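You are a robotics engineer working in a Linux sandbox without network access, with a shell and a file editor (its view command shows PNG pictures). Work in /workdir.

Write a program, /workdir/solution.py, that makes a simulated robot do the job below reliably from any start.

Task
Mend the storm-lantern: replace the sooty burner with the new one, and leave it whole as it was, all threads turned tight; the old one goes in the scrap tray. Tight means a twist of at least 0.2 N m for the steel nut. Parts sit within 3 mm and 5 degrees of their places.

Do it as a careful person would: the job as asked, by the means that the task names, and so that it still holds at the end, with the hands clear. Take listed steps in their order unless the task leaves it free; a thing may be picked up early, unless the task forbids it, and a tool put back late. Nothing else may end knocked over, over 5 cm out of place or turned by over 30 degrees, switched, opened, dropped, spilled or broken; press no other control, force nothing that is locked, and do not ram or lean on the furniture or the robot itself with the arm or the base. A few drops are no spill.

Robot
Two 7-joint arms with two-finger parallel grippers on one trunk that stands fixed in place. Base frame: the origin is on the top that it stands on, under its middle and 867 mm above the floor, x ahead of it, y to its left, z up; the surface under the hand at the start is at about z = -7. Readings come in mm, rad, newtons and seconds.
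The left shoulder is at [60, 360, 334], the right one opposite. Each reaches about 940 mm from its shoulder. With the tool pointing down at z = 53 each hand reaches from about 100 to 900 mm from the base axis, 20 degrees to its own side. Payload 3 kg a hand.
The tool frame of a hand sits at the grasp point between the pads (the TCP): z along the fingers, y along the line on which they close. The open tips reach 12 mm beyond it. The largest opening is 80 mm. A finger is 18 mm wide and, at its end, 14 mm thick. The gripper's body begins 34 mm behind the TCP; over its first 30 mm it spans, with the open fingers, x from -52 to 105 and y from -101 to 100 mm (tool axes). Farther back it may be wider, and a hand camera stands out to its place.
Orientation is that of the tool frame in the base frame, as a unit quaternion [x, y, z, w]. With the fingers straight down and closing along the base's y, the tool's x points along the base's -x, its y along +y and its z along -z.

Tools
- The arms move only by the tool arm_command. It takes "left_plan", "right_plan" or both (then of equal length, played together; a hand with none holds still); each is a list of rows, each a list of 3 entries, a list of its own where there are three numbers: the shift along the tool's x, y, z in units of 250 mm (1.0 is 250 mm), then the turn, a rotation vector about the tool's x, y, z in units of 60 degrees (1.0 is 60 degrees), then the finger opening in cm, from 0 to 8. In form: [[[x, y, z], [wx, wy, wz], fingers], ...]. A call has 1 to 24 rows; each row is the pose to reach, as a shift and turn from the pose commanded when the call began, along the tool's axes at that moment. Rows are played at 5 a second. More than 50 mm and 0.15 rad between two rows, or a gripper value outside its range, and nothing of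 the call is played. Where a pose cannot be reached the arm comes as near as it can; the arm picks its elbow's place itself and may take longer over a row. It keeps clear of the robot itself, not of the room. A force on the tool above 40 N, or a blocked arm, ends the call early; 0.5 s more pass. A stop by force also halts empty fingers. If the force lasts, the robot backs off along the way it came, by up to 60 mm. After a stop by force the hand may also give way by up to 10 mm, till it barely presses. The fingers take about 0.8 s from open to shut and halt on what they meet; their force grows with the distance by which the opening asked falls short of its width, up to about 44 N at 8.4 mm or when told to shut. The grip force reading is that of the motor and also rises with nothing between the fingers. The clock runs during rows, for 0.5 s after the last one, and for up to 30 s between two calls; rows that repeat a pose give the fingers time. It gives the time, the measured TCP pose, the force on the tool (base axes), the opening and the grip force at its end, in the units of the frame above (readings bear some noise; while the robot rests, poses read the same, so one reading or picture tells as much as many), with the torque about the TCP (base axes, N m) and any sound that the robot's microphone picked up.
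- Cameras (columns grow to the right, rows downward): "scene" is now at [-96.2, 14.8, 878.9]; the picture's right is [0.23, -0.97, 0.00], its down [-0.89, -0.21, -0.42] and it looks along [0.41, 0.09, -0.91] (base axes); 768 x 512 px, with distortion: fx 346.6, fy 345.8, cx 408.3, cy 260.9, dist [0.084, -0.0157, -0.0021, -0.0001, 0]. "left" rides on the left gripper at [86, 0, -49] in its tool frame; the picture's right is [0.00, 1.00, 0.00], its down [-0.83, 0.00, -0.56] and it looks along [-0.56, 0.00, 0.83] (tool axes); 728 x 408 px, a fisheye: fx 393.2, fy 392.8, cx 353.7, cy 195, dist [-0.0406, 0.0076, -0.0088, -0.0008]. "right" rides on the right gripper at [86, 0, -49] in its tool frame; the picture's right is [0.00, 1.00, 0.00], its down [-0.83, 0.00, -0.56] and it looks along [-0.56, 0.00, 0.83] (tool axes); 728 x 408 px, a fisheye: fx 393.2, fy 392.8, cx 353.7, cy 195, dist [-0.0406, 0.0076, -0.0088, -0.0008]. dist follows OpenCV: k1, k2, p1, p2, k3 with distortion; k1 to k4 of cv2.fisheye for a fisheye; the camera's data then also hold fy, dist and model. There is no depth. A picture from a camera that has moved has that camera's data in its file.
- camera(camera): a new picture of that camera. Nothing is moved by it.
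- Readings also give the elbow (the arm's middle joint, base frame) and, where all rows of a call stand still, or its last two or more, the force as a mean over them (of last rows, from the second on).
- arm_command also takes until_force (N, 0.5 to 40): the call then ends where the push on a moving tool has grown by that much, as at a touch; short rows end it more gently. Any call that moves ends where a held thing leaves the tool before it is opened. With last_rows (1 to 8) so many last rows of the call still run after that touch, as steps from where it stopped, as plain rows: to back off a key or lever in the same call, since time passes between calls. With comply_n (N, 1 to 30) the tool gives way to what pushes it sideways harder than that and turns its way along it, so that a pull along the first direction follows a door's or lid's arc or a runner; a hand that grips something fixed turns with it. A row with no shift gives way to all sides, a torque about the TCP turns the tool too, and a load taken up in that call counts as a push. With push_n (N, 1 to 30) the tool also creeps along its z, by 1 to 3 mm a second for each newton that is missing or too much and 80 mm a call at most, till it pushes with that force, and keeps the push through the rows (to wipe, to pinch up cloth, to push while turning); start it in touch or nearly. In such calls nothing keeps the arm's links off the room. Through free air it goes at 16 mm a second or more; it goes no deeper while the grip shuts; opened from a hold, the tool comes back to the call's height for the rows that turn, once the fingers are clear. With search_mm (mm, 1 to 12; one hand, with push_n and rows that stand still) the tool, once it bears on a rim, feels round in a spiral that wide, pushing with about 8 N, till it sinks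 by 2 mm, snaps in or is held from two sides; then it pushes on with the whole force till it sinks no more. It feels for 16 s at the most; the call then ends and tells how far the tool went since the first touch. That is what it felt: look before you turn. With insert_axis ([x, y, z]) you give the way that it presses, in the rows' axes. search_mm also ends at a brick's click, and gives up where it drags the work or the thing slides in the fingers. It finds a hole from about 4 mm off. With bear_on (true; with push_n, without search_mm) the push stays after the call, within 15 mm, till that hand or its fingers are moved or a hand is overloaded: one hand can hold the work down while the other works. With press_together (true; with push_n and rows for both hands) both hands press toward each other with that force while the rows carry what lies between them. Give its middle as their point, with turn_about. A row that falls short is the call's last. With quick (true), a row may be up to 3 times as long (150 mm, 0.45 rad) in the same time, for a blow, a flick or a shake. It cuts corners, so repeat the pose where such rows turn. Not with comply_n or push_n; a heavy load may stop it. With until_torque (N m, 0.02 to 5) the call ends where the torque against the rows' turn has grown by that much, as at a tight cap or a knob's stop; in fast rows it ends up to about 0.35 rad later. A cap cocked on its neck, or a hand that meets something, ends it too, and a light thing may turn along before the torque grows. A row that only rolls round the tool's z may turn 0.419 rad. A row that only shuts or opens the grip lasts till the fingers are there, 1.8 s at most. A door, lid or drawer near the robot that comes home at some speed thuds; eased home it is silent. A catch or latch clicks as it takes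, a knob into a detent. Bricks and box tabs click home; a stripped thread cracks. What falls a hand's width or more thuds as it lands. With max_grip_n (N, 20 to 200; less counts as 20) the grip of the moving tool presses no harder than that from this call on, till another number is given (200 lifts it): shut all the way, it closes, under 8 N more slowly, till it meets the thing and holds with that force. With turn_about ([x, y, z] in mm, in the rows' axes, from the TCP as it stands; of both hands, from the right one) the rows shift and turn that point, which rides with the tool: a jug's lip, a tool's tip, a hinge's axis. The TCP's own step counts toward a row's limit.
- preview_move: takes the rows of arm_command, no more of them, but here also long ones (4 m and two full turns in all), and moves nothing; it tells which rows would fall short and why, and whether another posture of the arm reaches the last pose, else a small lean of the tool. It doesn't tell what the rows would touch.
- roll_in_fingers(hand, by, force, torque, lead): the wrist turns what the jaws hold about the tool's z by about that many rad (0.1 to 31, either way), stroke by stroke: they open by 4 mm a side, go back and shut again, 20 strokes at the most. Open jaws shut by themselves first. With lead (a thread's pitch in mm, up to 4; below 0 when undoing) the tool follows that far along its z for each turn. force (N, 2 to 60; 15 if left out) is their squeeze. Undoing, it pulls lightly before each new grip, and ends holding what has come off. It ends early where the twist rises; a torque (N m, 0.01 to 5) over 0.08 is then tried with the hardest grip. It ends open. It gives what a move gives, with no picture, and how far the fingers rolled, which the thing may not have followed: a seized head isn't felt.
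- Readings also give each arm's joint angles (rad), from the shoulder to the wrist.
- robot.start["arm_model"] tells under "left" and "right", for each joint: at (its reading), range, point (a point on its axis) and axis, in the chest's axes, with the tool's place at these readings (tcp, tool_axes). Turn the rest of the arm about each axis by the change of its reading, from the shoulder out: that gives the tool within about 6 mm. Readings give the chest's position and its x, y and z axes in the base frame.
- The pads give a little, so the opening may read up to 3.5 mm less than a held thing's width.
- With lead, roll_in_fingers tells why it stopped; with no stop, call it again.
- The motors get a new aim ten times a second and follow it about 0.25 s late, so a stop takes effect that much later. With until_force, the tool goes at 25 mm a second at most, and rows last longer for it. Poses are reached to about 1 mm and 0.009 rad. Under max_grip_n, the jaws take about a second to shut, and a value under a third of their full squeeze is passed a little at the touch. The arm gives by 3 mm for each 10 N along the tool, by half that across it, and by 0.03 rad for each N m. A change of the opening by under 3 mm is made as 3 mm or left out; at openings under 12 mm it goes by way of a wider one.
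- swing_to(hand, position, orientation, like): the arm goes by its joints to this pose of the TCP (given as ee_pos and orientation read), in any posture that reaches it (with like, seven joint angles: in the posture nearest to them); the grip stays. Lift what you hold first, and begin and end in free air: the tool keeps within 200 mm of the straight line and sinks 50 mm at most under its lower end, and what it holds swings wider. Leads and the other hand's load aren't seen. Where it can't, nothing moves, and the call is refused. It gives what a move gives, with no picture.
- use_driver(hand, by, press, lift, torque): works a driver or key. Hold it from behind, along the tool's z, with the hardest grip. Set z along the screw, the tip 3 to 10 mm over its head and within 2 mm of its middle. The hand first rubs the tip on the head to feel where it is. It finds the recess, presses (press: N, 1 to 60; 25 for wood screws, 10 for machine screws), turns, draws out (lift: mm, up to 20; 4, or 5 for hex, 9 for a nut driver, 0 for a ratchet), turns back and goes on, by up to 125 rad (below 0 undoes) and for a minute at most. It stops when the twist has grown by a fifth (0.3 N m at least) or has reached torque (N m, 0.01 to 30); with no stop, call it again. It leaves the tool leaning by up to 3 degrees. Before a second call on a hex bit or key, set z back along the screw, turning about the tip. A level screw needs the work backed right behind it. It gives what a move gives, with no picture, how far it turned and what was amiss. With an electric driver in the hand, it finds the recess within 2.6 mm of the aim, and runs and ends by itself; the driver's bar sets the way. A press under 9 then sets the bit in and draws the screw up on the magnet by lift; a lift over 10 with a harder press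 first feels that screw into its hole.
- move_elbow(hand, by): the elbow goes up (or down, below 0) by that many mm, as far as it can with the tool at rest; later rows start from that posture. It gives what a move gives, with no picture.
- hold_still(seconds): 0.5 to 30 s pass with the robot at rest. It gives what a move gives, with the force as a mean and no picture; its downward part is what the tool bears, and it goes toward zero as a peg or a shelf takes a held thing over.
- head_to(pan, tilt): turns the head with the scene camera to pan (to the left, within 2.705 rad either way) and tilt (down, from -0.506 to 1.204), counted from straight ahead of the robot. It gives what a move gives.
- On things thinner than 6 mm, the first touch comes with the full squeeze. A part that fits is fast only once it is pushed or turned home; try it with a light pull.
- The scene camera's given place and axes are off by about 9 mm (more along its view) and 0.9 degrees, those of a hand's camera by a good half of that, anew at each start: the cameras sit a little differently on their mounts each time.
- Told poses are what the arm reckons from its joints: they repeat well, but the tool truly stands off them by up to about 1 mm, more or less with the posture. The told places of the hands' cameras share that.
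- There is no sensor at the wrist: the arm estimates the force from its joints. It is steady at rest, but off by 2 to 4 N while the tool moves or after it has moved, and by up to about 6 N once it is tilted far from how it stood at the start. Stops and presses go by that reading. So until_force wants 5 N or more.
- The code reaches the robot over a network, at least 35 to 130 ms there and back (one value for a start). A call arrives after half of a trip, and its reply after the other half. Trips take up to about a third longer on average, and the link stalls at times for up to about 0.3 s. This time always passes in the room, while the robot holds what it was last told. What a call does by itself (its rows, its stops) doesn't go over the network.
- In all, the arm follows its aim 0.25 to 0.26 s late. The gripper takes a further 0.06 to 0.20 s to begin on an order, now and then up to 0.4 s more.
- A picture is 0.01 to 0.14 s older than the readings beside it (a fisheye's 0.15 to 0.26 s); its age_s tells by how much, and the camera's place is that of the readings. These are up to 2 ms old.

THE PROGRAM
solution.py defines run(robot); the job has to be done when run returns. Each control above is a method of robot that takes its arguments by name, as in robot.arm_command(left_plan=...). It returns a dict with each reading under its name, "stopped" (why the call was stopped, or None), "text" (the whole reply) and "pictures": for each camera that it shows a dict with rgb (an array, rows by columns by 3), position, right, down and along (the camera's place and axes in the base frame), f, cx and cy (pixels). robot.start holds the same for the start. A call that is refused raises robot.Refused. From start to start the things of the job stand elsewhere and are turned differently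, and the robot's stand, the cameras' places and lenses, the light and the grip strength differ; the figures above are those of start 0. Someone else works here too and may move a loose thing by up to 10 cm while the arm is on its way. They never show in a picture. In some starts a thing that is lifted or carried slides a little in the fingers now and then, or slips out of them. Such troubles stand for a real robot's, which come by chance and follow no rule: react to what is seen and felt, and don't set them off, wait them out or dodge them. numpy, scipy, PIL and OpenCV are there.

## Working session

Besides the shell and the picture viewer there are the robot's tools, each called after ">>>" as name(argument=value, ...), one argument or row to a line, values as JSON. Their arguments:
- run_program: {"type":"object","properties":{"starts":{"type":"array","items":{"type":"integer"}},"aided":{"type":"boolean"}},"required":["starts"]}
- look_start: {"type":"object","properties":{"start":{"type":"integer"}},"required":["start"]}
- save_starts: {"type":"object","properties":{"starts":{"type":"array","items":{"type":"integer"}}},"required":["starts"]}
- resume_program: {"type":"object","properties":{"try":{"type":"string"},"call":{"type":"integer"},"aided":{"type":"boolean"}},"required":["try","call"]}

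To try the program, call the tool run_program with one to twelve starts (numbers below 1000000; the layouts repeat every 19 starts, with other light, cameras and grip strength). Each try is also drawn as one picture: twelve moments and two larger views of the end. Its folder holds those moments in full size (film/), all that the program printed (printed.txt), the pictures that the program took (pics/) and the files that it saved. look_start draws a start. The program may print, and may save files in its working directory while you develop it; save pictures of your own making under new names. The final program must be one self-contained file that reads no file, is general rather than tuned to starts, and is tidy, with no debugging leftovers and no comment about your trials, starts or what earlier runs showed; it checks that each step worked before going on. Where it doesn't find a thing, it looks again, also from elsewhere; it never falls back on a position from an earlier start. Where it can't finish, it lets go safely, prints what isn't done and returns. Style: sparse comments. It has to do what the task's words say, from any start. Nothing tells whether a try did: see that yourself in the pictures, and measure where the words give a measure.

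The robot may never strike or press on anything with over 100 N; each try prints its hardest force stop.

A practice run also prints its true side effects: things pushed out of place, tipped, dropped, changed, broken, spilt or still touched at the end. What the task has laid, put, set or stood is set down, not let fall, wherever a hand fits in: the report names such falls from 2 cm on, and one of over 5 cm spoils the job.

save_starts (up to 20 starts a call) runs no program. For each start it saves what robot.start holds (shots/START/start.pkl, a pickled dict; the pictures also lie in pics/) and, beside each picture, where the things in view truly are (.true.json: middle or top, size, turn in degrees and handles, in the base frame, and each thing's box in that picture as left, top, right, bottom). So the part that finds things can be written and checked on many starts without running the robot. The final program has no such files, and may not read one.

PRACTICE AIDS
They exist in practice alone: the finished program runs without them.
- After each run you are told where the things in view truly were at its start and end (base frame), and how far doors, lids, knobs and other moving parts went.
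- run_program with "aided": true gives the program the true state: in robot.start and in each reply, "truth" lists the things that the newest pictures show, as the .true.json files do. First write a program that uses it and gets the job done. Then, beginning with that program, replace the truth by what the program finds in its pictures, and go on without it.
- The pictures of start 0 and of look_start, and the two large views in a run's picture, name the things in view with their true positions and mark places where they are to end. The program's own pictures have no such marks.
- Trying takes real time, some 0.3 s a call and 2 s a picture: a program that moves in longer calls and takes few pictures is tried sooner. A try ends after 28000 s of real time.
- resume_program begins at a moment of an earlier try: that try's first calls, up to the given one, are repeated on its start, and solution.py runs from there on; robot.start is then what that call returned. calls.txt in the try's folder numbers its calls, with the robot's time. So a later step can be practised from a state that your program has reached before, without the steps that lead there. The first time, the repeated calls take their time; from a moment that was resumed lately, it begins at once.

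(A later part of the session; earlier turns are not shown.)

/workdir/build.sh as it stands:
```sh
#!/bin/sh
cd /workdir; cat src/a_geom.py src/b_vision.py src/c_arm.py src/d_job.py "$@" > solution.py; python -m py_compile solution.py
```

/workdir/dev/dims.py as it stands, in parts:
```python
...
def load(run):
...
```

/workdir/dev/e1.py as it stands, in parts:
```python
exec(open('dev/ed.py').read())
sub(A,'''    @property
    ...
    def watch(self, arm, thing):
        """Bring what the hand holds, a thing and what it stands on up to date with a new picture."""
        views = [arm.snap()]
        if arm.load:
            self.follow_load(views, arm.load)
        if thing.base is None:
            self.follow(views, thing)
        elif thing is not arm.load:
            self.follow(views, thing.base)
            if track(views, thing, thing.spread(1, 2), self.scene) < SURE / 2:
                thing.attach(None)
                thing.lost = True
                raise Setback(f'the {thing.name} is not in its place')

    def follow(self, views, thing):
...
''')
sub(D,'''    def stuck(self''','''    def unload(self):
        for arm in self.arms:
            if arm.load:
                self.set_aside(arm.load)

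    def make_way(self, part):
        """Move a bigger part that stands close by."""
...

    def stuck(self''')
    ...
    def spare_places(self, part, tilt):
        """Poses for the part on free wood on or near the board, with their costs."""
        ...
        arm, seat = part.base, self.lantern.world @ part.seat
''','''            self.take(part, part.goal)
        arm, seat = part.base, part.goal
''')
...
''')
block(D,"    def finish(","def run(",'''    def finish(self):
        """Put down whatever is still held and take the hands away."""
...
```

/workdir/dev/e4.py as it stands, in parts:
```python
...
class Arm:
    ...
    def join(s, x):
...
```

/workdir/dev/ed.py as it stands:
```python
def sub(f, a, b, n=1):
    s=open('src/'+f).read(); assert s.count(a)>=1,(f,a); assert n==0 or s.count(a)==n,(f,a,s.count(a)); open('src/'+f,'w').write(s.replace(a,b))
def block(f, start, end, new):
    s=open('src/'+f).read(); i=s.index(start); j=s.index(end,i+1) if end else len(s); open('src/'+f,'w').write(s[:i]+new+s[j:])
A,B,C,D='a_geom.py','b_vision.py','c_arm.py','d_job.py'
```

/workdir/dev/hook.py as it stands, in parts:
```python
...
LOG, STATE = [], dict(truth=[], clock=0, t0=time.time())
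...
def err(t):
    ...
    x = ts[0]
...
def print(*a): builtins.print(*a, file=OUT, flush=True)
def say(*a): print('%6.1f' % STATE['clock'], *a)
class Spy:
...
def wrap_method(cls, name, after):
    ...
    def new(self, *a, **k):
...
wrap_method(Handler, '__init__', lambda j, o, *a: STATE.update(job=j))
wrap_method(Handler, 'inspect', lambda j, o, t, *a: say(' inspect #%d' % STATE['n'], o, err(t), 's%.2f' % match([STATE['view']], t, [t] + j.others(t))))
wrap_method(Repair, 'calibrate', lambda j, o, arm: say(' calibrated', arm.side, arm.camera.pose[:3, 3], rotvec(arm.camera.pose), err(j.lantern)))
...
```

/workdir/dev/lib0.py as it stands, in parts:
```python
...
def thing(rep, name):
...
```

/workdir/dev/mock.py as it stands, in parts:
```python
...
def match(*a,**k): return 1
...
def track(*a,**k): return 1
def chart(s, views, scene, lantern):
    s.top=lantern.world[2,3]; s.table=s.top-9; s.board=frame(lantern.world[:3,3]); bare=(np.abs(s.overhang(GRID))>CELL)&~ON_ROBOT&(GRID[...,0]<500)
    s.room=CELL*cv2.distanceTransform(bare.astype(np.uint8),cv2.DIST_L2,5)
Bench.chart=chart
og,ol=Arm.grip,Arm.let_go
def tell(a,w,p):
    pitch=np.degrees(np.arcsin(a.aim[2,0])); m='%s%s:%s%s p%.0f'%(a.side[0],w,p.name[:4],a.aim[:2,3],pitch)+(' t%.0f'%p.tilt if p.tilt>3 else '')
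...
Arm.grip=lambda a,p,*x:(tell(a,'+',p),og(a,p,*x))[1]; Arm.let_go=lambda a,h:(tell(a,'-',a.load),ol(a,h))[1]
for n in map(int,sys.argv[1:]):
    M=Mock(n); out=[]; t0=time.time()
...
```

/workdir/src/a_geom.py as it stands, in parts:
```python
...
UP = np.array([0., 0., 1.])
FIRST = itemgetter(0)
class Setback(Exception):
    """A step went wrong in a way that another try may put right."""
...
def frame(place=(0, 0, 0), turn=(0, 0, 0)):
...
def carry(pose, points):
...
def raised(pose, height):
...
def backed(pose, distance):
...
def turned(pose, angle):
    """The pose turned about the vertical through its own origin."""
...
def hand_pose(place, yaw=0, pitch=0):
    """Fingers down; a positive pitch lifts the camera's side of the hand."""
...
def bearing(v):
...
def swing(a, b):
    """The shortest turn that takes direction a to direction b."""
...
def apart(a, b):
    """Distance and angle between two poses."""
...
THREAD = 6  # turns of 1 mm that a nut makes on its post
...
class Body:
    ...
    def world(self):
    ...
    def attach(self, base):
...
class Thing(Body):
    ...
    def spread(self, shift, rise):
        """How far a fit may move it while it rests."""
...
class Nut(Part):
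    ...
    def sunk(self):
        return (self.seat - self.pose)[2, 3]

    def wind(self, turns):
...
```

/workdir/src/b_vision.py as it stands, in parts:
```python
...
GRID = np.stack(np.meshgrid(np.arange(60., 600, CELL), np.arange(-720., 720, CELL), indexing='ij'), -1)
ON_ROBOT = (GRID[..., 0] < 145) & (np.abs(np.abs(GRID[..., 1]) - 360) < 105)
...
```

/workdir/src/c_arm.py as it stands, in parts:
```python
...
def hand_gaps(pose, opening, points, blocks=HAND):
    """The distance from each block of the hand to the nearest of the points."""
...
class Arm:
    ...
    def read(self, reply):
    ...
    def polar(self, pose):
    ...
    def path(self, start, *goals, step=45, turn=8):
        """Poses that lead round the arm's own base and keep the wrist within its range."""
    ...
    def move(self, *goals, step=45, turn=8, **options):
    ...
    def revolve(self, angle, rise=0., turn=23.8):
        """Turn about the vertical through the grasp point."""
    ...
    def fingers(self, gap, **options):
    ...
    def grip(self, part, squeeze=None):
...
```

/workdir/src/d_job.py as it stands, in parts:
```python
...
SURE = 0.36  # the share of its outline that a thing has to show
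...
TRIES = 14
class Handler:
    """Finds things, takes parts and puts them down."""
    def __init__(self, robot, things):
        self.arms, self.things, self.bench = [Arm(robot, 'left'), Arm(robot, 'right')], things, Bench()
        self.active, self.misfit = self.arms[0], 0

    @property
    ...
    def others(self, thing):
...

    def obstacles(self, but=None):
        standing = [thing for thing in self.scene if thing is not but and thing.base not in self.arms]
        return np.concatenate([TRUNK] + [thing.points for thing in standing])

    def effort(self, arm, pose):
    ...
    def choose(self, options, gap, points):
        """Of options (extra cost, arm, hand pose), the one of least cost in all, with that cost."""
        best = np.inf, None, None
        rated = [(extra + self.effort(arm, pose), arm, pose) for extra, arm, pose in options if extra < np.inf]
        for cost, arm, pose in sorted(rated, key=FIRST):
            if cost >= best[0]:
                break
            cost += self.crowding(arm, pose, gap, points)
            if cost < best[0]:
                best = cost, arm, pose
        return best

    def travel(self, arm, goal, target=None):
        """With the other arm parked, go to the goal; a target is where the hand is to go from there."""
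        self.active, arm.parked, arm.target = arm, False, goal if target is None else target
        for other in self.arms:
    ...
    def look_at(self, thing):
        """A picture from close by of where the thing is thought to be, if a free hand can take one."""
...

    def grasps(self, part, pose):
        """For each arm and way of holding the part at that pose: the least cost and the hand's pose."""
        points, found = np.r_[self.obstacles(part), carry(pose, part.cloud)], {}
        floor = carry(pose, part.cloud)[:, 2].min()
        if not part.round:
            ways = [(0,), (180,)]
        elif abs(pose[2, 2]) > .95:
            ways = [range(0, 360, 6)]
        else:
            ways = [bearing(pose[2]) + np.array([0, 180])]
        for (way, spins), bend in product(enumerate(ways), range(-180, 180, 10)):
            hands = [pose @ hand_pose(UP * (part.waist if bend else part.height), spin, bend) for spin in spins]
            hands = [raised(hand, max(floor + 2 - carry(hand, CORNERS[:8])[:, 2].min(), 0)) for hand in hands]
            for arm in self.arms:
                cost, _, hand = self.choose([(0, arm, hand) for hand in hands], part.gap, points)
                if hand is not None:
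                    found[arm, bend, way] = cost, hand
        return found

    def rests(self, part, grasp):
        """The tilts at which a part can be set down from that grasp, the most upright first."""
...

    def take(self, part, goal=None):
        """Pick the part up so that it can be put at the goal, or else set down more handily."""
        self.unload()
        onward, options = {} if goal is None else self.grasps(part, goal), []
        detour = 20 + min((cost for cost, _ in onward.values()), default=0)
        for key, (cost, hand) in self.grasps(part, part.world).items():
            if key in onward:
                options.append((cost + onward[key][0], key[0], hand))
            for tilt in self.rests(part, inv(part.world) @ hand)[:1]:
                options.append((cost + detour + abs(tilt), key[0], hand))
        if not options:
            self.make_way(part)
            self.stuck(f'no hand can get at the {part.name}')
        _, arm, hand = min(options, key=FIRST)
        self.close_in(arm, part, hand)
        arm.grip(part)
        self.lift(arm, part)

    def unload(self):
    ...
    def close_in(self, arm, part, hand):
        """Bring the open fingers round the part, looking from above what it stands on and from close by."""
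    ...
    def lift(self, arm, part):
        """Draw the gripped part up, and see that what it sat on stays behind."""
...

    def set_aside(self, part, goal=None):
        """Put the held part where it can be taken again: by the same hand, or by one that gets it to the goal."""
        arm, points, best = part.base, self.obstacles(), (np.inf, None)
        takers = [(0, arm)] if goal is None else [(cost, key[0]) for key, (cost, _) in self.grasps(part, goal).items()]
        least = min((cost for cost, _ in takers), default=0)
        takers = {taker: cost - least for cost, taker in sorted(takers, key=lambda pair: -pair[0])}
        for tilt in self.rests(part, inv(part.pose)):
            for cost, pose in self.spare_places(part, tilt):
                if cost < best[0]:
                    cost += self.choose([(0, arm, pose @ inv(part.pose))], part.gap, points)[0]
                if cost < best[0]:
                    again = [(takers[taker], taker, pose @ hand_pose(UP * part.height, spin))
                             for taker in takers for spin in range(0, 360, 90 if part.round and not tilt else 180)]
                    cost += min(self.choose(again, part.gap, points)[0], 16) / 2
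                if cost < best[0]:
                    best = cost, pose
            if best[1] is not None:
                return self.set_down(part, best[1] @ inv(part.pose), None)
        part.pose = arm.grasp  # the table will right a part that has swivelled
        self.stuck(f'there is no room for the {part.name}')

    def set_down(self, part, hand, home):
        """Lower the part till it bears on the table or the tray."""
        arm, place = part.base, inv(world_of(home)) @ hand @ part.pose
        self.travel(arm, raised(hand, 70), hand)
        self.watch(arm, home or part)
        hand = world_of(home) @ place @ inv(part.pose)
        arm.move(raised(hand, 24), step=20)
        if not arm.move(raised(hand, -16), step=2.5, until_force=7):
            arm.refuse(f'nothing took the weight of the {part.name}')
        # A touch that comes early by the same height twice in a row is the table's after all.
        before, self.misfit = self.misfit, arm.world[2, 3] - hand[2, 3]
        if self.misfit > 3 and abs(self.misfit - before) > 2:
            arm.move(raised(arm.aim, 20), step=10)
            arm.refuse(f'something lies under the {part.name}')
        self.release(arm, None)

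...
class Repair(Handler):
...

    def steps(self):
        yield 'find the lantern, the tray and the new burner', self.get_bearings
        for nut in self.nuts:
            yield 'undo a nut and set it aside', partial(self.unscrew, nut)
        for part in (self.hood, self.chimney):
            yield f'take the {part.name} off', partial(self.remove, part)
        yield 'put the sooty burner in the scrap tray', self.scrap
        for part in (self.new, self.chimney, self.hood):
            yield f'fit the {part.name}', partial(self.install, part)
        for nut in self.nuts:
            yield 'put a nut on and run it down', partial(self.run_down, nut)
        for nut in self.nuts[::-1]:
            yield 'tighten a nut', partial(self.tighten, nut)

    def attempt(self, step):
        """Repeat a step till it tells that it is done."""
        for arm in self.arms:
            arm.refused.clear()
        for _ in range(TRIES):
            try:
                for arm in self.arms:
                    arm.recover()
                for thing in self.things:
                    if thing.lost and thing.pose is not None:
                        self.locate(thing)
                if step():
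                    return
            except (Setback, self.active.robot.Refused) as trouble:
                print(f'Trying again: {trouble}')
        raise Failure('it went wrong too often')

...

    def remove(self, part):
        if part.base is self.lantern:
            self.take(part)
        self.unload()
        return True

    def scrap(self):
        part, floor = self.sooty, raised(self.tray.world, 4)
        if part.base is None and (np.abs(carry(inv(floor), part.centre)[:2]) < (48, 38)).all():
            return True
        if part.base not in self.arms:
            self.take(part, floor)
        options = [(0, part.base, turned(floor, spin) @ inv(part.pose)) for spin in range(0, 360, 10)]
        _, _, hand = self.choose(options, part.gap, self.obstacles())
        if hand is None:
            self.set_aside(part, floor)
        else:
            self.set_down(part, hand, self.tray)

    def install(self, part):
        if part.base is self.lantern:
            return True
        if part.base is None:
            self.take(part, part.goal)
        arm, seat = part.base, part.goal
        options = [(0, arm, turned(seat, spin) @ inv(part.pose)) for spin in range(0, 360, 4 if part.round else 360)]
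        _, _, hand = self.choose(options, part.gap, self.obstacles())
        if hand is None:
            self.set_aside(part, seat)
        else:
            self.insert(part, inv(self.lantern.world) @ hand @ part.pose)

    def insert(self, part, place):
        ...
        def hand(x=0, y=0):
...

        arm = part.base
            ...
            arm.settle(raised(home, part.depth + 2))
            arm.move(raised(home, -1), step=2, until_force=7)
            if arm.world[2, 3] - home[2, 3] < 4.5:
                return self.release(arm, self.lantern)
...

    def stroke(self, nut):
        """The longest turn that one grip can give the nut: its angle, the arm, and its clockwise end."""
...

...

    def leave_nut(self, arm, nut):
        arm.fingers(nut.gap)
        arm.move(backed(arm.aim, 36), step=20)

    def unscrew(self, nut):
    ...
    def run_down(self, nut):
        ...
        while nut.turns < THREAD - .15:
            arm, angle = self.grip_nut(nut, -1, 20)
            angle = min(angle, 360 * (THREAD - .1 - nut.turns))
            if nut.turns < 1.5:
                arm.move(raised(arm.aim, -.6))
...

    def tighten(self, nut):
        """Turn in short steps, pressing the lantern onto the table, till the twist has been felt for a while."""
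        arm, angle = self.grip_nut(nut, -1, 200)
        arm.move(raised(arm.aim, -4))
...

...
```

```bash
cd /workdir && cat > /tmp/e.py <<'EOF'
exec(open('dev/ed.py').read())
block(D, "    def stroke(self, nut):", "    def leave_nut(", '''    def stroke(self, nut, short):
        """The longest turn that one grip can give the nut: its angle, the arm, and its clockwise end.
        The fingers have room to open at its ends; all along it if it may be cut short."""
        points, options = self.obstacles(nut), []
        for pitch, arm in product((0, 20, -15, 30), self.arms):
            if pitch and any(option[0] > (60 if short else 170) for option in options):
                break
            middle = bearing(nut.centre - arm.shoulder) - 45 * arm.sign
            poses = [hand_pose(nut.centre, middle + 4 * k, pitch) for k in range(-37, 38)]
            roomy = [hand_gaps(raised(pose, -3 * short), nut.gap, points).min() > 1.2 for pose in poses]
            free = [self.effort(arm, pose) + self.effort(arm, backed(pose, 36)) < np.inf
                    and (wide or not short and hand_gaps(pose, nut.width, points).min() > 1)
                    for pose, wide in zip(poses, roomy)]
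            for _, span in groupby(range(len(poses)), free.__getitem__):
                ends = [k for k in span if free[k] and roomy[k]]
                if ends:
                    options.append((4 * (ends[-1] - ends[0]), arm, poses[ends[0]]))
        if not any(option[0] > 30 for option in options):
            self.stuck('no hand can turn the nut')
        return max(options, key=lambda option: option[0] * (1.4 if option[1] is self.active else 1))

    def grip_nut(self, nut, sense, squeeze, short=False):
        """Grip the nut afresh for a turn in that sense; give the arm and the angle that it has room for."""
        angle, arm, hand = self.stroke(nut, short)
        hand = turned(hand, angle * (sense < 0))
        if apart(arm.aim, backed(hand, 36))[0] < 4:
            arm.revolve(arm.polar(hand)[5] - arm.polar(arm.aim)[5])
        self.close_in(arm, nut, hand)
        if abs(nut.sunk - nut.turns) > 1.5:
            nut.turns = nut.sunk
            raise Setback('the nut has not followed its thread')
        arm.grip(nut, squeeze)
        return arm, angle

''')
sub(D, '''            arm, angle = self.grip_nut(nut, -1, 20)
            angle = min(angle, 360 * (THREAD - .1 - nut.turns))
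''', '''            left = 360 * (THREAD - .1 - nut.turns)
            arm, angle = self.grip_nut(nut, -1, 20, short=left < 300)
            angle = min(angle, left)
''')
sub(D, "self.grip_nut(nut, -1, 200)", "self.grip_nut(nut, -1, 200, short=True)")
sub(D, "            arm.move(raised(home, -1), step=2, until_force=7)\n", "            arm.move(raised(home, 1.5 if part in self.nuts else -1), step=2, until_force=7)\n")
block(D, "    def steps(self):", "    def attempt(", '''    def steps(self):
        yield 'find the lantern, the tray and the new burner', self.get_bearings
        yield from self.opening()
        yield 'put the sooty burner in the scrap tray', self.scrap
        yield from self.closing()
        for _ in range(2):
            yield 'make sure that the new burner sits in its socket', self.review

    def opening(self):
        for nut in self.nuts:
            yield 'undo a nut and set it aside', partial(self.unscrew, nut)
        for part in (self.hood, self.chimney):
            yield f'take the {part.name} off', partial(self.remove, part)

    def closing(self):
        for part in (self.new, self.chimney, self.hood):
            yield f'fit the {part.name}', partial(self.install, part)
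        for nut in self.nuts:
            yield 'put a nut on and run it down', partial(self.run_down, nut)
        for nut in self.nuts[::-1]:
            yield 'tighten a nut', partial(self.tighten, nut)

''')
sub(D, "    def finish(self):", '''    def review(self):
        """Look at the new burner through the glass; if it has jumped out of its socket, fit it anew."""
        for _ in range(3):
            self.new.pose = self.new.seat
            views = self.look_at(self.new)
            if not views:
                return True
            self.follow(views, self.lantern)
            if track(views, self.new, self.new.spread(1, 1), self.scene) > SURE:
                return True
            self.active.refused.append(self.active.aim)
        print('The new burner is out of its socket: opening the lantern again')
        for _, step in self.opening():
            self.attempt(step)
        self.lose(self.new)
        for _, step in self.closing():
            self.attempt(step)
        return True

    def finish(self):''')
sub(D, '''                thing.attach(None)
                thing.lost = True
                raise Setback(f'the {thing.name} is not in its place')
''', '''                self.lose(thing)
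                raise Setback(f'the {thing.name} is not in its place')

    @staticmethod
    def lose(part):
        part.attach(None)
        part.lost = True
''')
EOF
python3 /tmp/e.py
python3 - <<'EOF'
s=open('/workdir/dev/hook.py').read()
i=s.index("wrap_method(Handler, 'inspect'"); j=s.index('\n',i)
s=s[:i]+'''wrap_method(Handler, 'locate', lambda j, o, t, *a: say(' located #%d' % STATE['n'], 'LOST' * t.lost, err(t), 's%.2f' % match([STATE['view']], t, [t] + j.others(t)) if t.pose is not None else ''))
wrap_method(Repair, 'review', lambda j, o: say(' review #%d' % STATE['n'], err(j.new), 's%.2f' % match([STATE['view']], j.new, j.scene)))
plain_find = find
def find(views, t, *a, **k):
    s = plain_find(views, t, *a, **k); say('  find #%d' % STATE['n'], len(views), 's%.2f' % s, err(t)); return s'''+s[j:]
open('/workdir/dev/hook.py','w').write(s)
s=open('/workdir/dev/mock.py').read()
i=s.index("def chart("); j=s.index("Bench.chart=")
s=s[:i]+'''def chart(s, views, scene, lantern):
    import os
    if os.path.exists(f'dev/bench_{n}.pkl'):
        b=pickle.load(open(f'dev/bench_{n}.pkl','rb')); vars(s).update(b if isinstance(b,dict) else vars(b)); return
    s.top=lantern.world[2,3]; s.table=s.top-9; s.board=frame(lantern.world[:3,3]); s.bare=~ON_ROBOT&(GRID[...,0]<500)
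'''+s[j:]
open('/workdir/dev/mock.py','w').write(s)
EOF
nproc; (for n in 19 21 22 23 25 26 28 29 31 34 35 36; do python3 dev/mock.py $n > /tmp/mock_$n.txt 2>&1 & done; wait); cat /tmp/mock_*.txt | cut -c1-900 | head -60
```

```text
2
Stopped: it went wrong too often. Not done: fit the new burner; fit the chimney; fit the hood; put a nut on and run it down; put a nut on and run it down; tighten a nut; tighten a nut; make sure that the new burner sits in its socket; make sure that the new burner sits in its socket
19 cpu 473 robot 687 calls 360 pics 98 l+:nut[231  88]x8 l-:nut[380 -60] r+:nut[253 196]x10 r-:nut[420 320] r+:hood[242 142] r-:hood[420  60] r+:chim[242 142] r-:chim[300 260] r+:soot[242 142] r-:soot[ 226 -105] l+:new [333 411] p-20 l-:new [ 360 -120] p-20 l+:new [ 360 -120] p-20 l-:new [ 360 -120] p-20 l+:new [ 360 -120] p-20 l-:new [ 360 -120] p-20 l+:new [ 360 -120] p-20 l-:new [ 360 -120] p-20 l+:new [ 360 -120] p-20 l-:new [ 360 -120] p-20 l+:new [ 360 -120] p-20 l-:new [ 360 -120] p-20 l+:new [ 360 -120] p-20 l-:new [ 360 -120] p-20 l+:new [ 360 -120] p-20 l-:new [ 360 -120] p-20 l+:new [ 360 -120] p-20 l-:new [ 360 -120] p-20 l+:new [ 360 -120] p-20 l-:new [ 360 -120] p-20 l+:new [ 360 -120] p-20 l-:new [ 360 -120] p-20 l+:new [ 360 -120] p-20 l-:new [ 360 -120] p-20 l+:new [ 360 -120] p-20 l-:new [ 360 -120] p-20 l+:new [ 360 -120] p-20 l-:new [ 360 -120] p-20
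21 cpu 302 robot 791 calls 426 pics 110 l+:nut[ 199 -207]x8 l-:nut[360 -20] l+:nut[ 269 -123]x8 l-:nut[380 100] l+:hood[ 234 -165] l-:hood[ 400 -300] l+:chim[ 234 -165] l-:chim[280 -40] l+:soot[ 234 -165] l-:soot[ 276 -361] l+:new [218  16] l-:new [ 234 -165] l+:chim[280 -40] l-:chim[ 234 -165] l+:hood[ 400 -300] l-:hood[ 234 -165] l+:nut[360 -20] l-:nut[ 199 -207] l+:nut[ 199 -207]x8 l+:nut[380 100] l-:nut[ 269 -123] l+:nut[ 269 -123]x9 l+:nut[ 199 -207]
22 cpu 393 robot 896 calls 466 pics 116 l+:nut[259  53]x8 l-:nut[ 380 -120] l+:nut[287 159]x8 l-:nut[380 -80] r+:hood[273 106] r-:hood[220 -40] r+:chim[273 106] r-:chim[320 220] l+:soot[273 106] l-:soot[ 289 -153] l+:new [243 343] p50 l-:new [380  60] p50 l+:new [380  60] p40 l-:new [320 -40] p40 r+:new [320 -40] r-:new [273 106] r+:chim[320 220] r-:chim[273 106] r+:hood[220 -40] r-:hood[273 106] l+:nut[ 380 -120] l-:nut[259  53] l+:nut[259  53]x8 l+:nut[380 -80] p10 l-:nut[287 159] p10 l+:nut[287 159]x9 l+:nut[259  53]
23 cpu 358 robot 830 calls 442 pics 113 r+:nut[234 136]x8 r-:nut[300 -20] r+:nut[214 244]x8 r-:nut[300  20] r+:hood[224 190] p-10 r-:hood[400  60] p-10 r+:chim[224 190] p-10 r-:chim[280  80] p-10 r+:soot[224 190] r-:soot[214   3] l+:new [189 366] p50 l-:new [400 -60] p50 r+:new [400 -60] r-:new [224 190] r+:chim[280  80] p-10 r-:chim[224 190] p-10 r+:hood[400  60] p-10 r-:hood[224 190] p-10 r+:nut[300 -20] r-:nut[234 136] r+:nut[234 136]x8 r+:nut[300  20] p10 r-:nut[214 244] p10 r+:nut[214 244]x9 r+:nut[234 136]
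25 cpu 331 robot 801 calls 430 pics 110 l+:nut[ 291 -135]x8 l-:nut[380  80] l+:nut[293 -25]x8 l-:nut[380 160] l+:hood[292 -80] l-:hood[280  80] l+:chim[292 -80] l-:chim[ 260 -200] l+:soot[292 -80] l-:soot[ 363 -280] l+:new [214 108] l-:new [292 -80] l+:chim[ 260 -200] l-:chim[292 -80] l+:hood[280  80] l-:hood[292 -80] l+:nut[380  80] l-:nut[ 291 -135] l+:nut[ 291 -135]x8 l+:nut[380 160] l-:nut[293 -25] l+:nut[293 -25]x9 l+:nut[ 291 -135]
26 cpu 360 robot 838 calls 469 pics 117 l+:nut[ 245 -234]x9 l-:nut[340 -20] l+:nut[ 205 -132]x9 l-:nut[320 -60] l+:hood[ 225 -183] l-:hood[340 100] l+:chim[ 225 -183] l-:chim[240 -40] l+:soot[ 225 -183] l-:soot[ 275 -343] l+:new [169 -20] p10 l-:new [360  20] p10 l+:new [360  20] l-:new [ 225 -183] l+:chim[240 -40] l-:chim[ 225 -183] l+:hood[340 100] l-:hood[ 225 -183] l+:nut[340 -20] l-:nut[ 245 -234] l+:nut[ 245 -234]x9 l+:nut[320 -60] l-:nut[ 205 -132] l+:nut[ 205 -132]x10 l+:nut[ 245 -234]
Trying again: the nut has not followed its thread
Trying again: the nut has not followed its thread
28 cpu 358 robot 963 calls 521 pics 123 l+:nut[ 267 -281]x9 l-:nut[ 360 -100] l+:nut[ 221 -181]x9 l-:nut[220  60] l+:hood[ 244 -231] l-:hood[320 -40] l+:chim[ 244 -231] l-:chim[ 360 -200] l+:soot[ 244 -231] l-:soot[240 -20] r+:soot[240 -20] p-30 r-:soot[ 336 -387] p-30 l+:new [175 -51] l-:new [ 244 -231] l+:chim[ 360 -200] l-:chim[ 244 -231] l+:hood[320 -40] l-:hood[ 244 -231] l+:nut[ 360 -100] l-:nut[ 267 -281] l+:nut[ 267 -281]x11 l+:nut[220  60] l-:nut[ 221 -181] l+:nut[ 221 -181]x12 l+:nut[ 267 -281]
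29 cpu 319 robot 813 calls 449 pics 114 l+:nut[ 245 -173]x10 l-:nut[380  60] l+:nut[231 -63]x8 l-:nut[340  20] l+:hood[ 238 -118] l-:hood[ 380 -320] l+:chim[ 238 -118] l-:chim[ 280 -240] l+:soot[ 238 -118] l-:soot[ 282 -346] l+:new [189  36] l-:new [ 238 -118] l+:chim[ 280 -240] l-:chim[ 238 -118] l+:hood[ 380 -320] p10 l-:hood[ 238 -118] p10 l+:nut[380  60] l-:nut[ 245 -173] l+:nut[ 245 -173]x10 l+:nut[340  20] l-:nut[231 -63] l+:nut[231 -63]x9 l+:nut[ 245 -173]
31 cpu 389 robot 892 calls 488 pics 121 l+:nut[ 268 -141]x9 l-:nut[ 360 -300] l+:nut[206 -49]x9 l-:nut[ 300 -340] l+:hood[237 -95] l-:hood[380  40] l+:chim[237 -95] l-:chim[320 120] l+:soot[237 -95] l-:soot[ 289 -254] r+:new [188  38] p50 r-:new [ 380 -400] p50 l+:new [ 380 -400] p-20 l-:new [ 360 -360] p-20 l+:new [ 360 -360] l-:new [237 -95] l+:chim[320 120] l-:chim[237 -95] l+:hood[380  40] l-:hood[237 -95] l+:nut[ 360 -300] l-:nut[ 268 -141] l+:nut[ 268 -141]x10 l+:nut[ 300 -340] l-:nut[206 -49] l+:nut[206 -49]x10 l+:nut[ 268 -141]
Stopped: it went wrong too often. Not done: fit the new burner; fit the chimney; fit the hood; put a nut on and run it down; put a nut on and run it down; tighten a nut; tighten a nut; make sure that the new burner sits in its socket; make sure that the new burner sits in its socket
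34 cpu 461 robot 668 calls 355 pics 100 l+:nut[216  98]x8 l-:nut[360 -60] r+:nut[244 204]x9 r-:nut[360   0] r+:hood[230 151] r-:hood[260   0] r+:chim[230 151] r-:chim[360  80] r+:soot[230 151] r-:soot[400 -20] l+:soot[400 -20] p-10 l-:soot[ 270 -164] p-10 l+:new [364 362] p-21 t121 l-:new [441  21] p49 t51 l+:new [441  21] p49 t51 l-:new [441  21] p49 t51 l+:new [441  21] p49 t51 l-:new [441  21] p49 t51 l+:new [441  21] p49 t51 l-:new [441  21] p49 t51 l+:new [441  21] p49 t51 l-:new [441  21] p49 t51 l+:new [441  21] p49 t51 l-:new [441  21] p49 t51 l+:new [441  21] p49 t51 l-:new [441  21] p49 t51 l+:new [441  21] p49 t51 l-:new [441  21] p49 t51 l+:new [441  21] p49 t51 l-:new [441  21] p49 t51 l+:new [441  21] p49 t51 l-:new [441  21] p49 t51 l+:new [441  21] p49 t51 l-:new [441  21] p49 t51 l+:new [441  21] p49 t51 l-:new [441  21] p49 t51 l+:new [441  21] p49 t51 l-:new [441  21] 
Trying again: the nut has not followed its thread
Trying again: no hand can turn the nut
Trying again: no hand can turn the nut
Trying again: no hand can turn the nut
Trying again: no hand can turn the nut
Trying again: no hand can turn the nut
Trying again: no hand can turn the nut
Trying again: no hand can turn the nut
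Trying again: no hand can turn the nut
Trying again: no hand can turn the nut
Trying again: no hand can turn the nut
Trying again: no hand can turn the nut
Trying again: no hand can turn the nut
Stopped: it went wrong too often. Not done: put a nut on and run it down; tighten a nut; tighten a nut; make sure that the new burner sits in its socket; make sure that the new burner sits in its socket
35 cpu 458 robot 1289 calls 679 pics 122 r+:nut[287 317]x10 r-:nut[300 200] l+:nut[299 427] p30x6 l+:nut[299 427] p20x9 l+:nut[299 427] p30x4 l-:nut[340 260] p30 r+:hood[293 372] r-:hood[420 240] r+:chim[293 372] r-:chim[280 260] r+:soot[293 372] r-:soot[302 125] l+:new [438 532] l-:new [380 120] r+:new [380 120] r-:new [293 372] r+:chim[280 260] r-:chim[293 372] r+:hood[420 240] r-:hood[293 372] r+:nut[300 200] r-:nut[287 317] r+:nut[287 317]x10 r+:nut[340 260] p20 r-:nut[299 427] p20 l+:nut[299 427] p30x9 l+:nut[299 427] p20x7 l+:nut[299 427] p-15x5
36 cpu 372 robot 919 calls 494 pics 119 l+:nut[271 -44]x9 l-:nut[360 200] l+:nut[229  58]x9 l-:nut[ 400 -160] l+:hood[250   7] l-:hood[ 480 -120] l+:chim[250   7] l-:chim[ 320 -100] l+:soot[250   7] l-:soot[ 323 -217] l+:new [220 317] p50 l-:new [380 300] p50 r+:new [380 300] r-:new [250   7] l+:chim[ 320 -100] l-:chim[250   7] l+:hood[ 480 -120] l-:hood[250   7] l+:nut[360 200] l-:nut[271 -44] l+:nut[271 -44]x10 l+:nut[ 400 -160] l-:nut[229  58] l+:nut[229  58]x11 l+:nut[271 -44]
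```

```bash
cd /workdir && cat dev/t7.py; python3 dev/t7.py 016 19 34 31 22 2>&1 | tail -3
```

```text
exec(open('dev/rp.py').read())
ims=[]
for s in sys.argv[2:]:
    r=Run(f'{sys.argv[1]}_start{s}'); t=time.time(); im=bench_pic(r).crop((360,0,720,135)); print(s,len(r.B.clutter),'%.1f'%(time.time()-t),end='; '); ImageDraw.Draw(im).text((2,2),s,fill=(255,255,0)); ims.append(im)
    pickle.dump(vars(r.B),open(f'dev/bench_{s}.pkl','wb'))
sheet(ims,2,2)
19 2859 1.5; 34 2697 1.5; 31 2949 1.5; 22 2766 1.3; 
```

View /workdir/v/a.png

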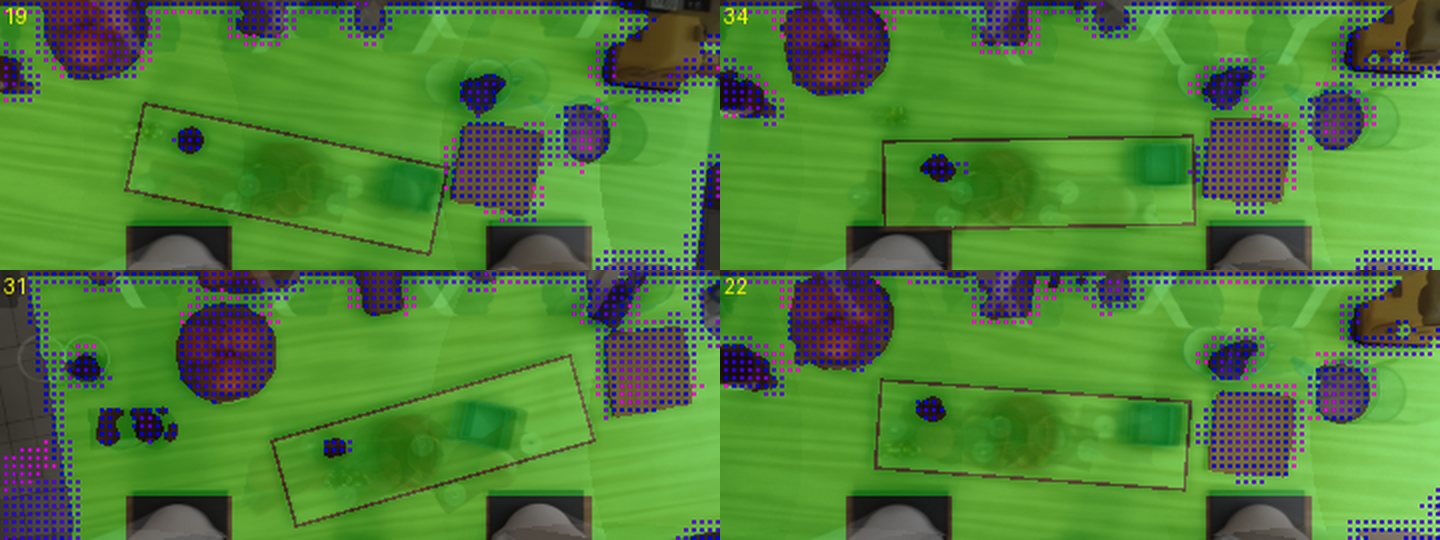

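View /workdir/shots/19/pics/000_scene.png

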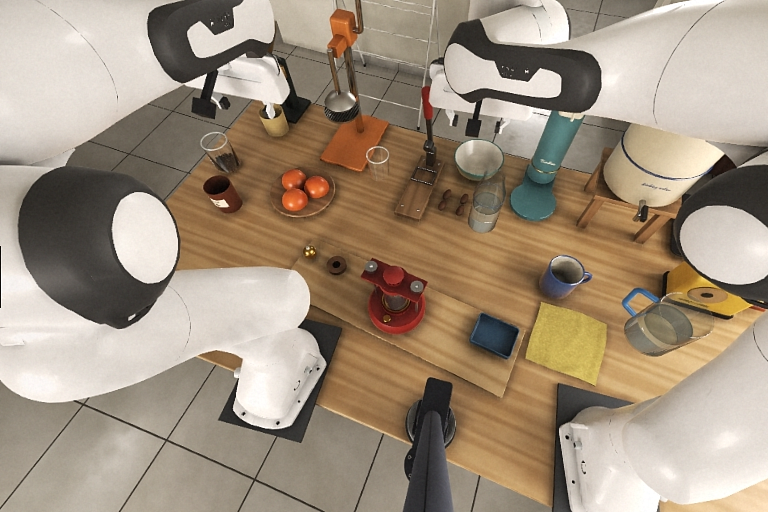

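```bash
cd /workdir && python3 - <<'EOF'
s=open('/workdir/dev/mock.py').read()
s=s.replace("for n in map(int,sys.argv[1:]):","""import os
if os.environ.get('FAST'):
    THREAD_=THREAD
    def fast_unscrew(j,nut):
        if nut.base is j.lantern: nut.turns=0; nut.wind(0)
        return ou(j,nut)
    ou,ord_=Repair.unscrew,Repair.run_down; Repair.unscrew=fast_unscrew
    def fast_run(j,nut):
        if nut.base is j.lantern: nut.turns=5.5; nut.wind(0)
        return ord_(j,nut)
    Repair.run_down=fast_run
if os.environ.get('DBG'):
    ogr=Handler.grasps
    def gr(j,part,pose):
        f=ogr(j,part,pose)
        if part.name.startswith(os.environ['DBG']): print('  grasps',pose[:3,3],' '.join('%s%d/%d:%.0f'%(k[0].side[0],k[1],k[2],v[0]) for k,v in sorted(f.items(),key=lambda kv:kv[1][0])[:12]))
        return f
    Handler.grasps=gr; TRIES=4
for n in map(int,sys.argv[1:]):""")
open('/workdir/dev/mock.py','w').write(s)
EOF
(FAST=1 DBG=new python3 dev/mock.py 19 > /tmp/a.txt 2>&1 & FAST=1 DBG=new python3 dev/mock.py 34 > /tmp/b.txt 2>&1; wait); cat /tmp/a.txt /tmp/b.txt | cut -c1-500
```

```text
  grasps [242. 142.  41.] r0/0:5
  grasps [333. 411.   2.] l-30/0:19 l-20/0:20 l50/0:20 l40/0:22 l-10/0:22 l10/0:23 l20/0:24 l30/0:24 r-10/0:26 r10/0:26 r-20/0:26 r20/0:27
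  grasps [242. 142.  41.] r0/0:6
  grasps [242. 142.  41.] r0/0:6
  grasps [ 360. -120.   -7.] l-20/0:6 l-10/0:7 r40/0:14 l20/0:15 l10/0:17 r30/0:18 l0/0:19 l30/0:21 l40/0:24 l50/0:25 r50/0:26 r20/0:35
  grasps [242. 142.  41.] r0/0:6
  grasps [242. 142.  41.] r0/0:6
  grasps [ 360. -120.   -7.] l-20/0:6 l-10/0:7 r40/0:14 l20/0:15 l10/0:17 r30/0:18 l0/0:19 l30/0:21 l40/0:24 l50/0:25 r50/0:26 r20/0:35
  grasps [242. 142.  41.] r0/0:6
  grasps [242. 142.  41.] r0/0:6
  grasps [ 360. -120.   -7.] l-20/0:6 l-10/0:7 r40/0:14 l20/0:15 l10/0:17 r30/0:18 l0/0:19 l30/0:21 l40/0:24 l50/0:25 r50/0:26 r20/0:35
  grasps [242. 142.  41.] r0/0:6
Stopped: it went wrong too often. Not done: fit the new burner; fit the chimney; fit the hood; put a nut on and run it down; put a nut on and run it down; tighten a nut; tighten a nut; make sure that the new burner sits in its socket; make sure that the new burner sits in its socket
19 cpu 41 robot 340 calls 158 pics 52 l+:nut[231  88] l-:nut[380 -60] r+:nut[253 196] r-:nut[420 320] r+:hood[242 142] r-:hood[420  60] r+:chim[242 142] r-:chim[300 260] r+:soot[242 142] r-:soot[ 226 -105] l+:new [333 411] p-20 l-:new [ 360 -120] p-20 l+:new [ 360 -120] p-20 l-:new [ 360 -120] p-20 l+:new [ 360 -120] p-20 l-:new [ 360 -120] p-20 l+:new [ 360 -120] p-20 l-:new [ 360 -120] p-20
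  grasps [230. 151.  43.] r0/0:11
  grasps [347. 357.  23.] l-110/0:22 l-100/0:23 l110/0:23 l100/0:23 r-130/0:23 l-90/0:23 r120/0:24 r-120/0:24 l-80/0:24 r130/0:24 l-120/0:28 l120/0:28
  grasps [230. 151.  43.] r0/0:11
  grasps [230. 151.  43.] r0/0:11
  grasps [433.   8.   1.] l100/0:15
  grasps [230. 151.  43.] r0/0:11
  grasps [230. 151.  43.] r0/0:11
  grasps [433.   8.   1.] l100/0:15
  grasps [230. 151.  43.] r0/0:11
  grasps [230. 151.  43.] r0/0:11
  grasps [433.   8.   1.] l100/0:15
  grasps [230. 151.  43.] r0/0:11
Stopped: it went wrong too often. Not done: fit the new burner; fit the chimney; fit the hood; put a nut on and run it down; put a nut on and run it down; tighten a nut; tighten a nut; make sure that the new burner sits in its socket; make sure that the new burner sits in its socket
34 cpu 47 robot 333 calls 160 pics 55 l+:nut[216  98] l-:nut[360 -60] r+:nut[244 204] r-:nut[360   0] r+:hood[230 151] r-:hood[260  -0] r+:chim[230 151] r-:chim[360  80] r+:soot[230 151] r-:soot[400 -20] l+:soot[400 -20] p-10 l-:soot[ 270 -164] p-10 l+:new [364 362] p-21 t121 l-:new [441  21] p49 t51 l+:new [441  21] p49 t51 l-:new [441  21] p49 t51 l+:new [441  21] p49 t51 l-:new [441  21] p49 t51 l+:new [441  21] p49 t51 l-:new [441  21] p49 t51
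```

```bash
cd /workdir && cat > /tmp/e.py <<'EOF'
exec(open('dev/ed.py').read())
sub(D, "        self.active, self.misfit = self.arms[0], 0\n", "        self.active, self.misfit, self.detours, self.booked = self.arms[0], 0, 0, []\n")
sub(D, '''    def grasps(self, part, pose):
        """For each arm and way of holding the part at that pose: the least cost and the hand's pose."""
        points, found = np.r_[self.obstacles(part), carry(pose, part.cloud)], {}
''', '''    def grasps(self, part, pose, gone=()):
        """For each arm and way of holding the part at that pose: the least cost and the hand's pose."""
        points, found = np.r_[self.obstacles(part, *gone), carry(pose, part.cloud)], {}
''')
sub(D, '''    def obstacles(self, but=None):
        standing = [thing for thing in self.scene if thing is not but and thing.base not in self.arms]
''', '''    def obstacles(self, *but):
        standing = [thing for thing in self.scene if thing not in but and thing.base not in self.arms]
''')
block(D, "    def take(self, part, goal=None):", "    def unload(", '''    def best_grasp(self, part, onward):
        """One of the onward grasps if that is handy, else one from which the part can be set down better."""
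        options = []
        detour = 20 + 8 * self.detours + min((cost for cost, _ in onward.values()), default=0)
        for key, (cost, hand) in self.grasps(part, part.world).items():
            if key in onward:
                options.append((cost + onward[key][0], key, hand))
            for tilt in self.rests(part, inv(part.world) @ hand)[:1]:
                options.append((cost + detour + abs(tilt), key, hand))
        if not options:
            self.make_way(part)
            self.stuck(f'no hand can get at the {part.name}')
        return min(options, key=FIRST)[1:]

    def take(self, part, onward=None):
        self.unload()
        (arm, *_), hand = self.best_grasp(part, onward or {})
        self.close_in(arm, part, hand)
        arm.grip(part)
        self.lift(arm, part)

''')
block(D, "    def set_aside(self, part, goal=None):", "    def set_down(", '''    def retake_cost(self, part, pose, takers):
        """How awkward it would be to take the part from that pose; a lying one so that it can be stood up."""
        tilt = round(norm(swing(UP, pose[:3, 2])))
        hands = [pose @ hand_pose(UP * (part.waist if bend else part.height), spin, bend)
                 for bend in {share * tilt for share in (0, .4, -.4, .8, -.8)}
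                 for spin in range(0, 360, 45 if part.round and not tilt else 180)]
        options = [(extra, arm, hand) for arm, extra in takers.items() for hand in hands]
        return min(self.choose(options, part.gap, self.obstacles())[0], 80)

    def set_aside(self, part, onward=None):
        """Put the held part where it can be taken again: by the same hand, or by one with an onward grasp."""
        arm, points, best = part.base, self.obstacles(), (np.inf, None)
        takers = {key[0]: cost for key, (cost, _) in sorted((onward or {}).items(), key=lambda item: -item[1][0])}
        takers = {taker: cost - min(takers.values()) for taker, cost in takers.items()} or {arm: 0}
        for tilt in self.rests(part, inv(part.pose)):
            for cost, pose in self.spare_places(part, tilt):
                for term in (lambda: self.choose([(0, arm, pose @ inv(part.pose))], part.gap, points)[0],
                             lambda: self.retake_cost(part, pose, dict.fromkeys(self.arms, 0) if tilt else takers) / 2):
                    cost += term() if cost < best[0] else 0
                if cost < best[0]:
                    best = cost, pose
            if best[1] is not None:
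                self.detours += 1
                return self.set_down(part, best[1] @ inv(part.pose), None)
        part.pose = arm.grasp  # the table will right a part that has swivelled
        self.stuck(f'there is no room for the {part.name}')

''')
sub(D, '''                for term in (lambda: self.choose([(0, arm, pose @ inv(part.pose))], part.gap, points)[0],
                             lambda: self.retake_cost(part, pose, dict.fromkeys(self.arms, 0) if tilt else takers) / 2):
                    cost += term() if cost < best[0] else 0
''', '''                if cost < best[0]:
                    cost += self.choose([(0, arm, pose @ inv(part.pose))], part.gap, points)[0]
                if cost < best[0]:
                    cost += sum(60 / (1 + hand_gaps(*hand, carry(pose, part.cloud)).min()) for hand in self.booked)
                if cost < best[0]:
                    cost += self.retake_cost(part, pose, dict.fromkeys(self.arms, 0) if tilt else takers) / 2
''')
sub(D, '''        for arm in self.arms:
            arm.refused.clear()
        for _ in range(TRIES):
            try:''', '''        self.detours = 0
        for arm in self.arms:
            arm.refused.clear()
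        for _ in range(TRIES):
            try:''')
sub(D, "        yield from self.opening()\n        yield 'put the sooty", "        yield 'get the new burner ready', self.prepare\n        yield from self.opening()\n        yield 'put the sooty")
sub(D, "    def remove(self, part):", '''    def prepare(self):
        """While the table is still clear, stand the new burner where the hand that will fit it can take it."""
        part = self.new
        onward = self.grasps(part, part.goal, [thing for thing in self.things if thing.base is self.lantern])
        if part.base is None:
            key, hand = self.best_grasp(part, onward)
            if key in onward or not onward or self.detours > 4:
                self.booked = [(hand, part.gap)]
                return True
            self.take(part, onward)
        self.set_aside(part, onward)

    def remove(self, part):''')
sub(D, "            self.take(part, floor)\n", "            self.take(part, self.grasps(part, floor))\n")
sub(D, "            self.set_aside(part, floor)\n", "            self.set_aside(part, self.grasps(part, floor))\n")
sub(D, "            self.take(part, part.goal)\n", "            self.take(part, self.grasps(part, part.goal))\n")
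sub(D, "            self.set_aside(part, seat)\n", "            self.set_aside(part, self.grasps(part, seat))\n")
sub(D, '''        if not any(option[0] > 30 for option in options):
''', '''        if short and not any(option[0] > 45 for option in options):
            return self.stroke(nut, False)
        if not any(option[0] > 30 for option in options):
''')
sub(D, '''        if abs(nut.sunk - nut.turns) > 1.5:
            nut.turns = nut.sunk
''', '''        if abs(nut.sunk - nut.turns) > 1.5:
            nut.turns = nut.sunk
''')
sub(A, "        return (self.seat - self.pose)[2, 3]\n", "        return np.clip((self.seat - self.pose)[2, 3], 0, THREAD)\n")
sub(D, '''        arm.fingers(nut.gap)
        arm.move(backed(arm.aim, 36), step=20)
''', '''        """Open no wider than the hood's cap allows."""
        room = hand_gaps(arm.aim, nut.width, self.obstacles(nut))[0]
        arm.fingers(float(np.clip(nut.width + 2 * room - 3, nut.width + 4, nut.gap)))
        arm.move(backed(arm.aim, 36), step=20 if room > 6 else 4)
        arm.gap = nut.gap
''')
EOF
python3 /tmp/e.py; cat > dev/mk.sh <<'EOF'
#!/bin/bash
cd /workdir; rm -f /tmp/mock_*; export OMP_NUM_THREADS=1 OPENBLAS_NUM_THREADS=1
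printf '%s\n' "$@" | xargs -P2 -I{} sh -c 'FAST=1 python3 dev/mock.py {} > /tmp/mock_{}.txt 2>&1'
for n in "$@"; do tail -n 4 /tmp/mock_$n.txt | sed 's/\[ */[/g; s/  */ /g; s/[lr]+:[a-z ]*\[[-0-9 ]*\] //g' | cut -c1-700; done
EOF
chmod +x dev/mk.sh; time dev/mk.sh 19 34 35 22 31 26
```

```text
19 cpu 42 robot 508 calls 260 pics 87 p-20 l-:new [340 20] p-20 l-:nut[380 -60] r-:nut[420 320] r-:hood[440 80] r-:chim[300 260] r-:soot[226 -105] r-:new [242 142] r-:chim[242 142] r-:hood[242 142] l-:nut[231 88] l+:nut[231 88]x2 r-:nut[253 196] r+:nut[253 196]x3 r+:nut[231 88]
34 cpu 49 robot 517 calls 271 pics 90 p-21 t121 l-:new [281 -19] p49 t51 l-:nut[360 -80] r-:nut[220 -20] r-:hood[400 40] r-:chim[220 40] r-:soot[220 -60] p-10 l-:soot[270 -164] p-10 p51 t51 r-:new [230 151] r-:chim[230 151] r-:hood[230 151] p10 r-:nut[216 98] p10 r+:nut[216 98]x2 r-:nut[244 204] r+:nut[244 204]x3 r+:nut[216 98]
35 cpu 46 robot 532 calls 270 pics 88 l-:new [380 100] r-:nut[300 200] p30 l-:nut[380 700] p30 r-:hood[420 240] r-:chim[280 260] r-:soot[302 125] r-:new [293 372] r-:chim[293 372] r-:hood[293 372] r-:nut[287 317] r+:nut[287 317]x2 p-20 l-:nut[299 427] p-20 p-15x2 p20 p30 r+:nut[287 317]
22 cpu 46 robot 530 calls 269 pics 87 p50 l-:new [220 -60] p50 l-:nut[380 -120] l-:nut[380 -80] r-:hood[420 280] r-:chim[320 220] l-:soot[289 -153] r-:new [273 106] r-:chim[273 106] r-:hood[273 106] l-:nut[259 53] l+:nut[259 53]x2 p10 l-:nut[287 159] p10 l+:nut[287 159]x3 l+:nut[259 53]
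31 cpu 47 robot 510 calls 261 pics 87 p50 r-:new [240 120] p50 r-:nut[400 80] r-:nut[420 -280] l-:hood[400 -0] l-:chim[380 -120] l-:soot[289 -254] r-:new [237 -95] l-:chim[237 -95] l-:hood[237 -95] l-:nut[268 -141] l+:nut[268 -141]x2 l-:nut[206 -49] l+:nut[206 -49]x3 l+:nut[268 -141]
26 cpu 36 robot 458 calls 243 pics 84 l-:nut[340 -40] l-:nut[320 20] l-:hood[340 100] l-:chim[360 -180] l-:soot[275 -343] l-:new [225 -183] l-:chim[225 -183] l-:hood[225 -183] l-:nut[245 -234] l+:nut[245 -234]x2 l-:nut[205 -132] l+:nut[205 -132]x3 l+:nut[245 -234]
real	2m15.774s
user	4m22.299s
sys	0m1.103s
```

```bash
cd /workdir && dev/mk.sh 21 23 25 28 29 36 | cut -c1-420; ./build.sh dev/hook.py
```

```text
21 cpu 35 robot 456 calls 241 pics 84 l-:nut[360 -20] l-:nut[380 100] l-:hood[400 -300] l-:chim[380 -160] l-:soot[276 -361] l-:new [234 -165] l-:chim[234 -165] l-:hood[234 -165] l-:nut[199 -207] l+:nut[199 -207]x2 l-:nut[269 -123] l+:nut[269 -123]x3 l+:nut[199 -207]
23 cpu 42 robot 476 calls 250 pics 87 p50 l-:new [380 60] p50 l-:nut[300 -60] r-:nut[300 -0] p-10 r-:hood[400 -80] p-10 p-10 r-:chim[360 180] p-10 r-:soot[214 3] r-:new [224 190] p-10 r-:chim[224 190] p-10 p-10 r-:hood[224 190] p-10 r-:nut[234 136] r+:nut[234 136]x2 p10 r-:nut[214 244] p10 r+:nut[214 244]x3 r+:nut[234 136]
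25 cpu 37 robot 472 calls 246 pics 84 l-:nut[380 80] l-:nut[380 160] l-:hood[460 200] l-:chim[260 -200] l-:soot[363 -280] l-:new [292 -80] l-:chim[292 -80] l-:hood[292 -80] l-:nut[291 -135] l+:nut[291 -135]x2 l-:nut[293 -25] l+:nut[293 -25]x3 l+:nut[291 -135]
28 cpu 41 robot 532 calls 267 pics 87 l-:nut[360 -100] l-:nut[220 60] l-:hood[320 -40] l-:chim[360 -200] l-:soot[240 -20] p-30 r-:soot[336 -387] p-30 l-:new [244 -231] l-:chim[244 -231] l-:hood[244 -231] l-:nut[267 -281] l+:nut[267 -281]x2 l-:nut[221 -181] l+:nut[221 -181]x3 l+:nut[267 -281]
29 cpu 42 robot 458 calls 246 pics 87 p-10 l-:new [380 40] p-10 l-:nut[360 -320] l-:nut[380 -360] l-:hood[440 80] l-:chim[280 -240] l-:soot[282 -346] l-:new [238 -118] l-:chim[238 -118] l-:hood[238 -118] l-:nut[245 -173] l+:nut[245 -173]x2 l-:nut[231 -63] l+:nut[231 -63]x3 l+:nut[245 -173]
36 cpu 43 robot 515 calls 259 pics 87 p50 l-:new [360 160] p50 l-:nut[400 -160] l-:nut[360 260] l-:hood[480 -120] l-:chim[320 -100] l-:soot[323 -217] l-:new [250 7] l-:chim[250 7] l-:hood[250 7] l-:nut[271 -44] l+:nut[271 -44]x2 r-:nut[229 58] r+:nut[229 58]x3 r+:nut[271 -44]
```

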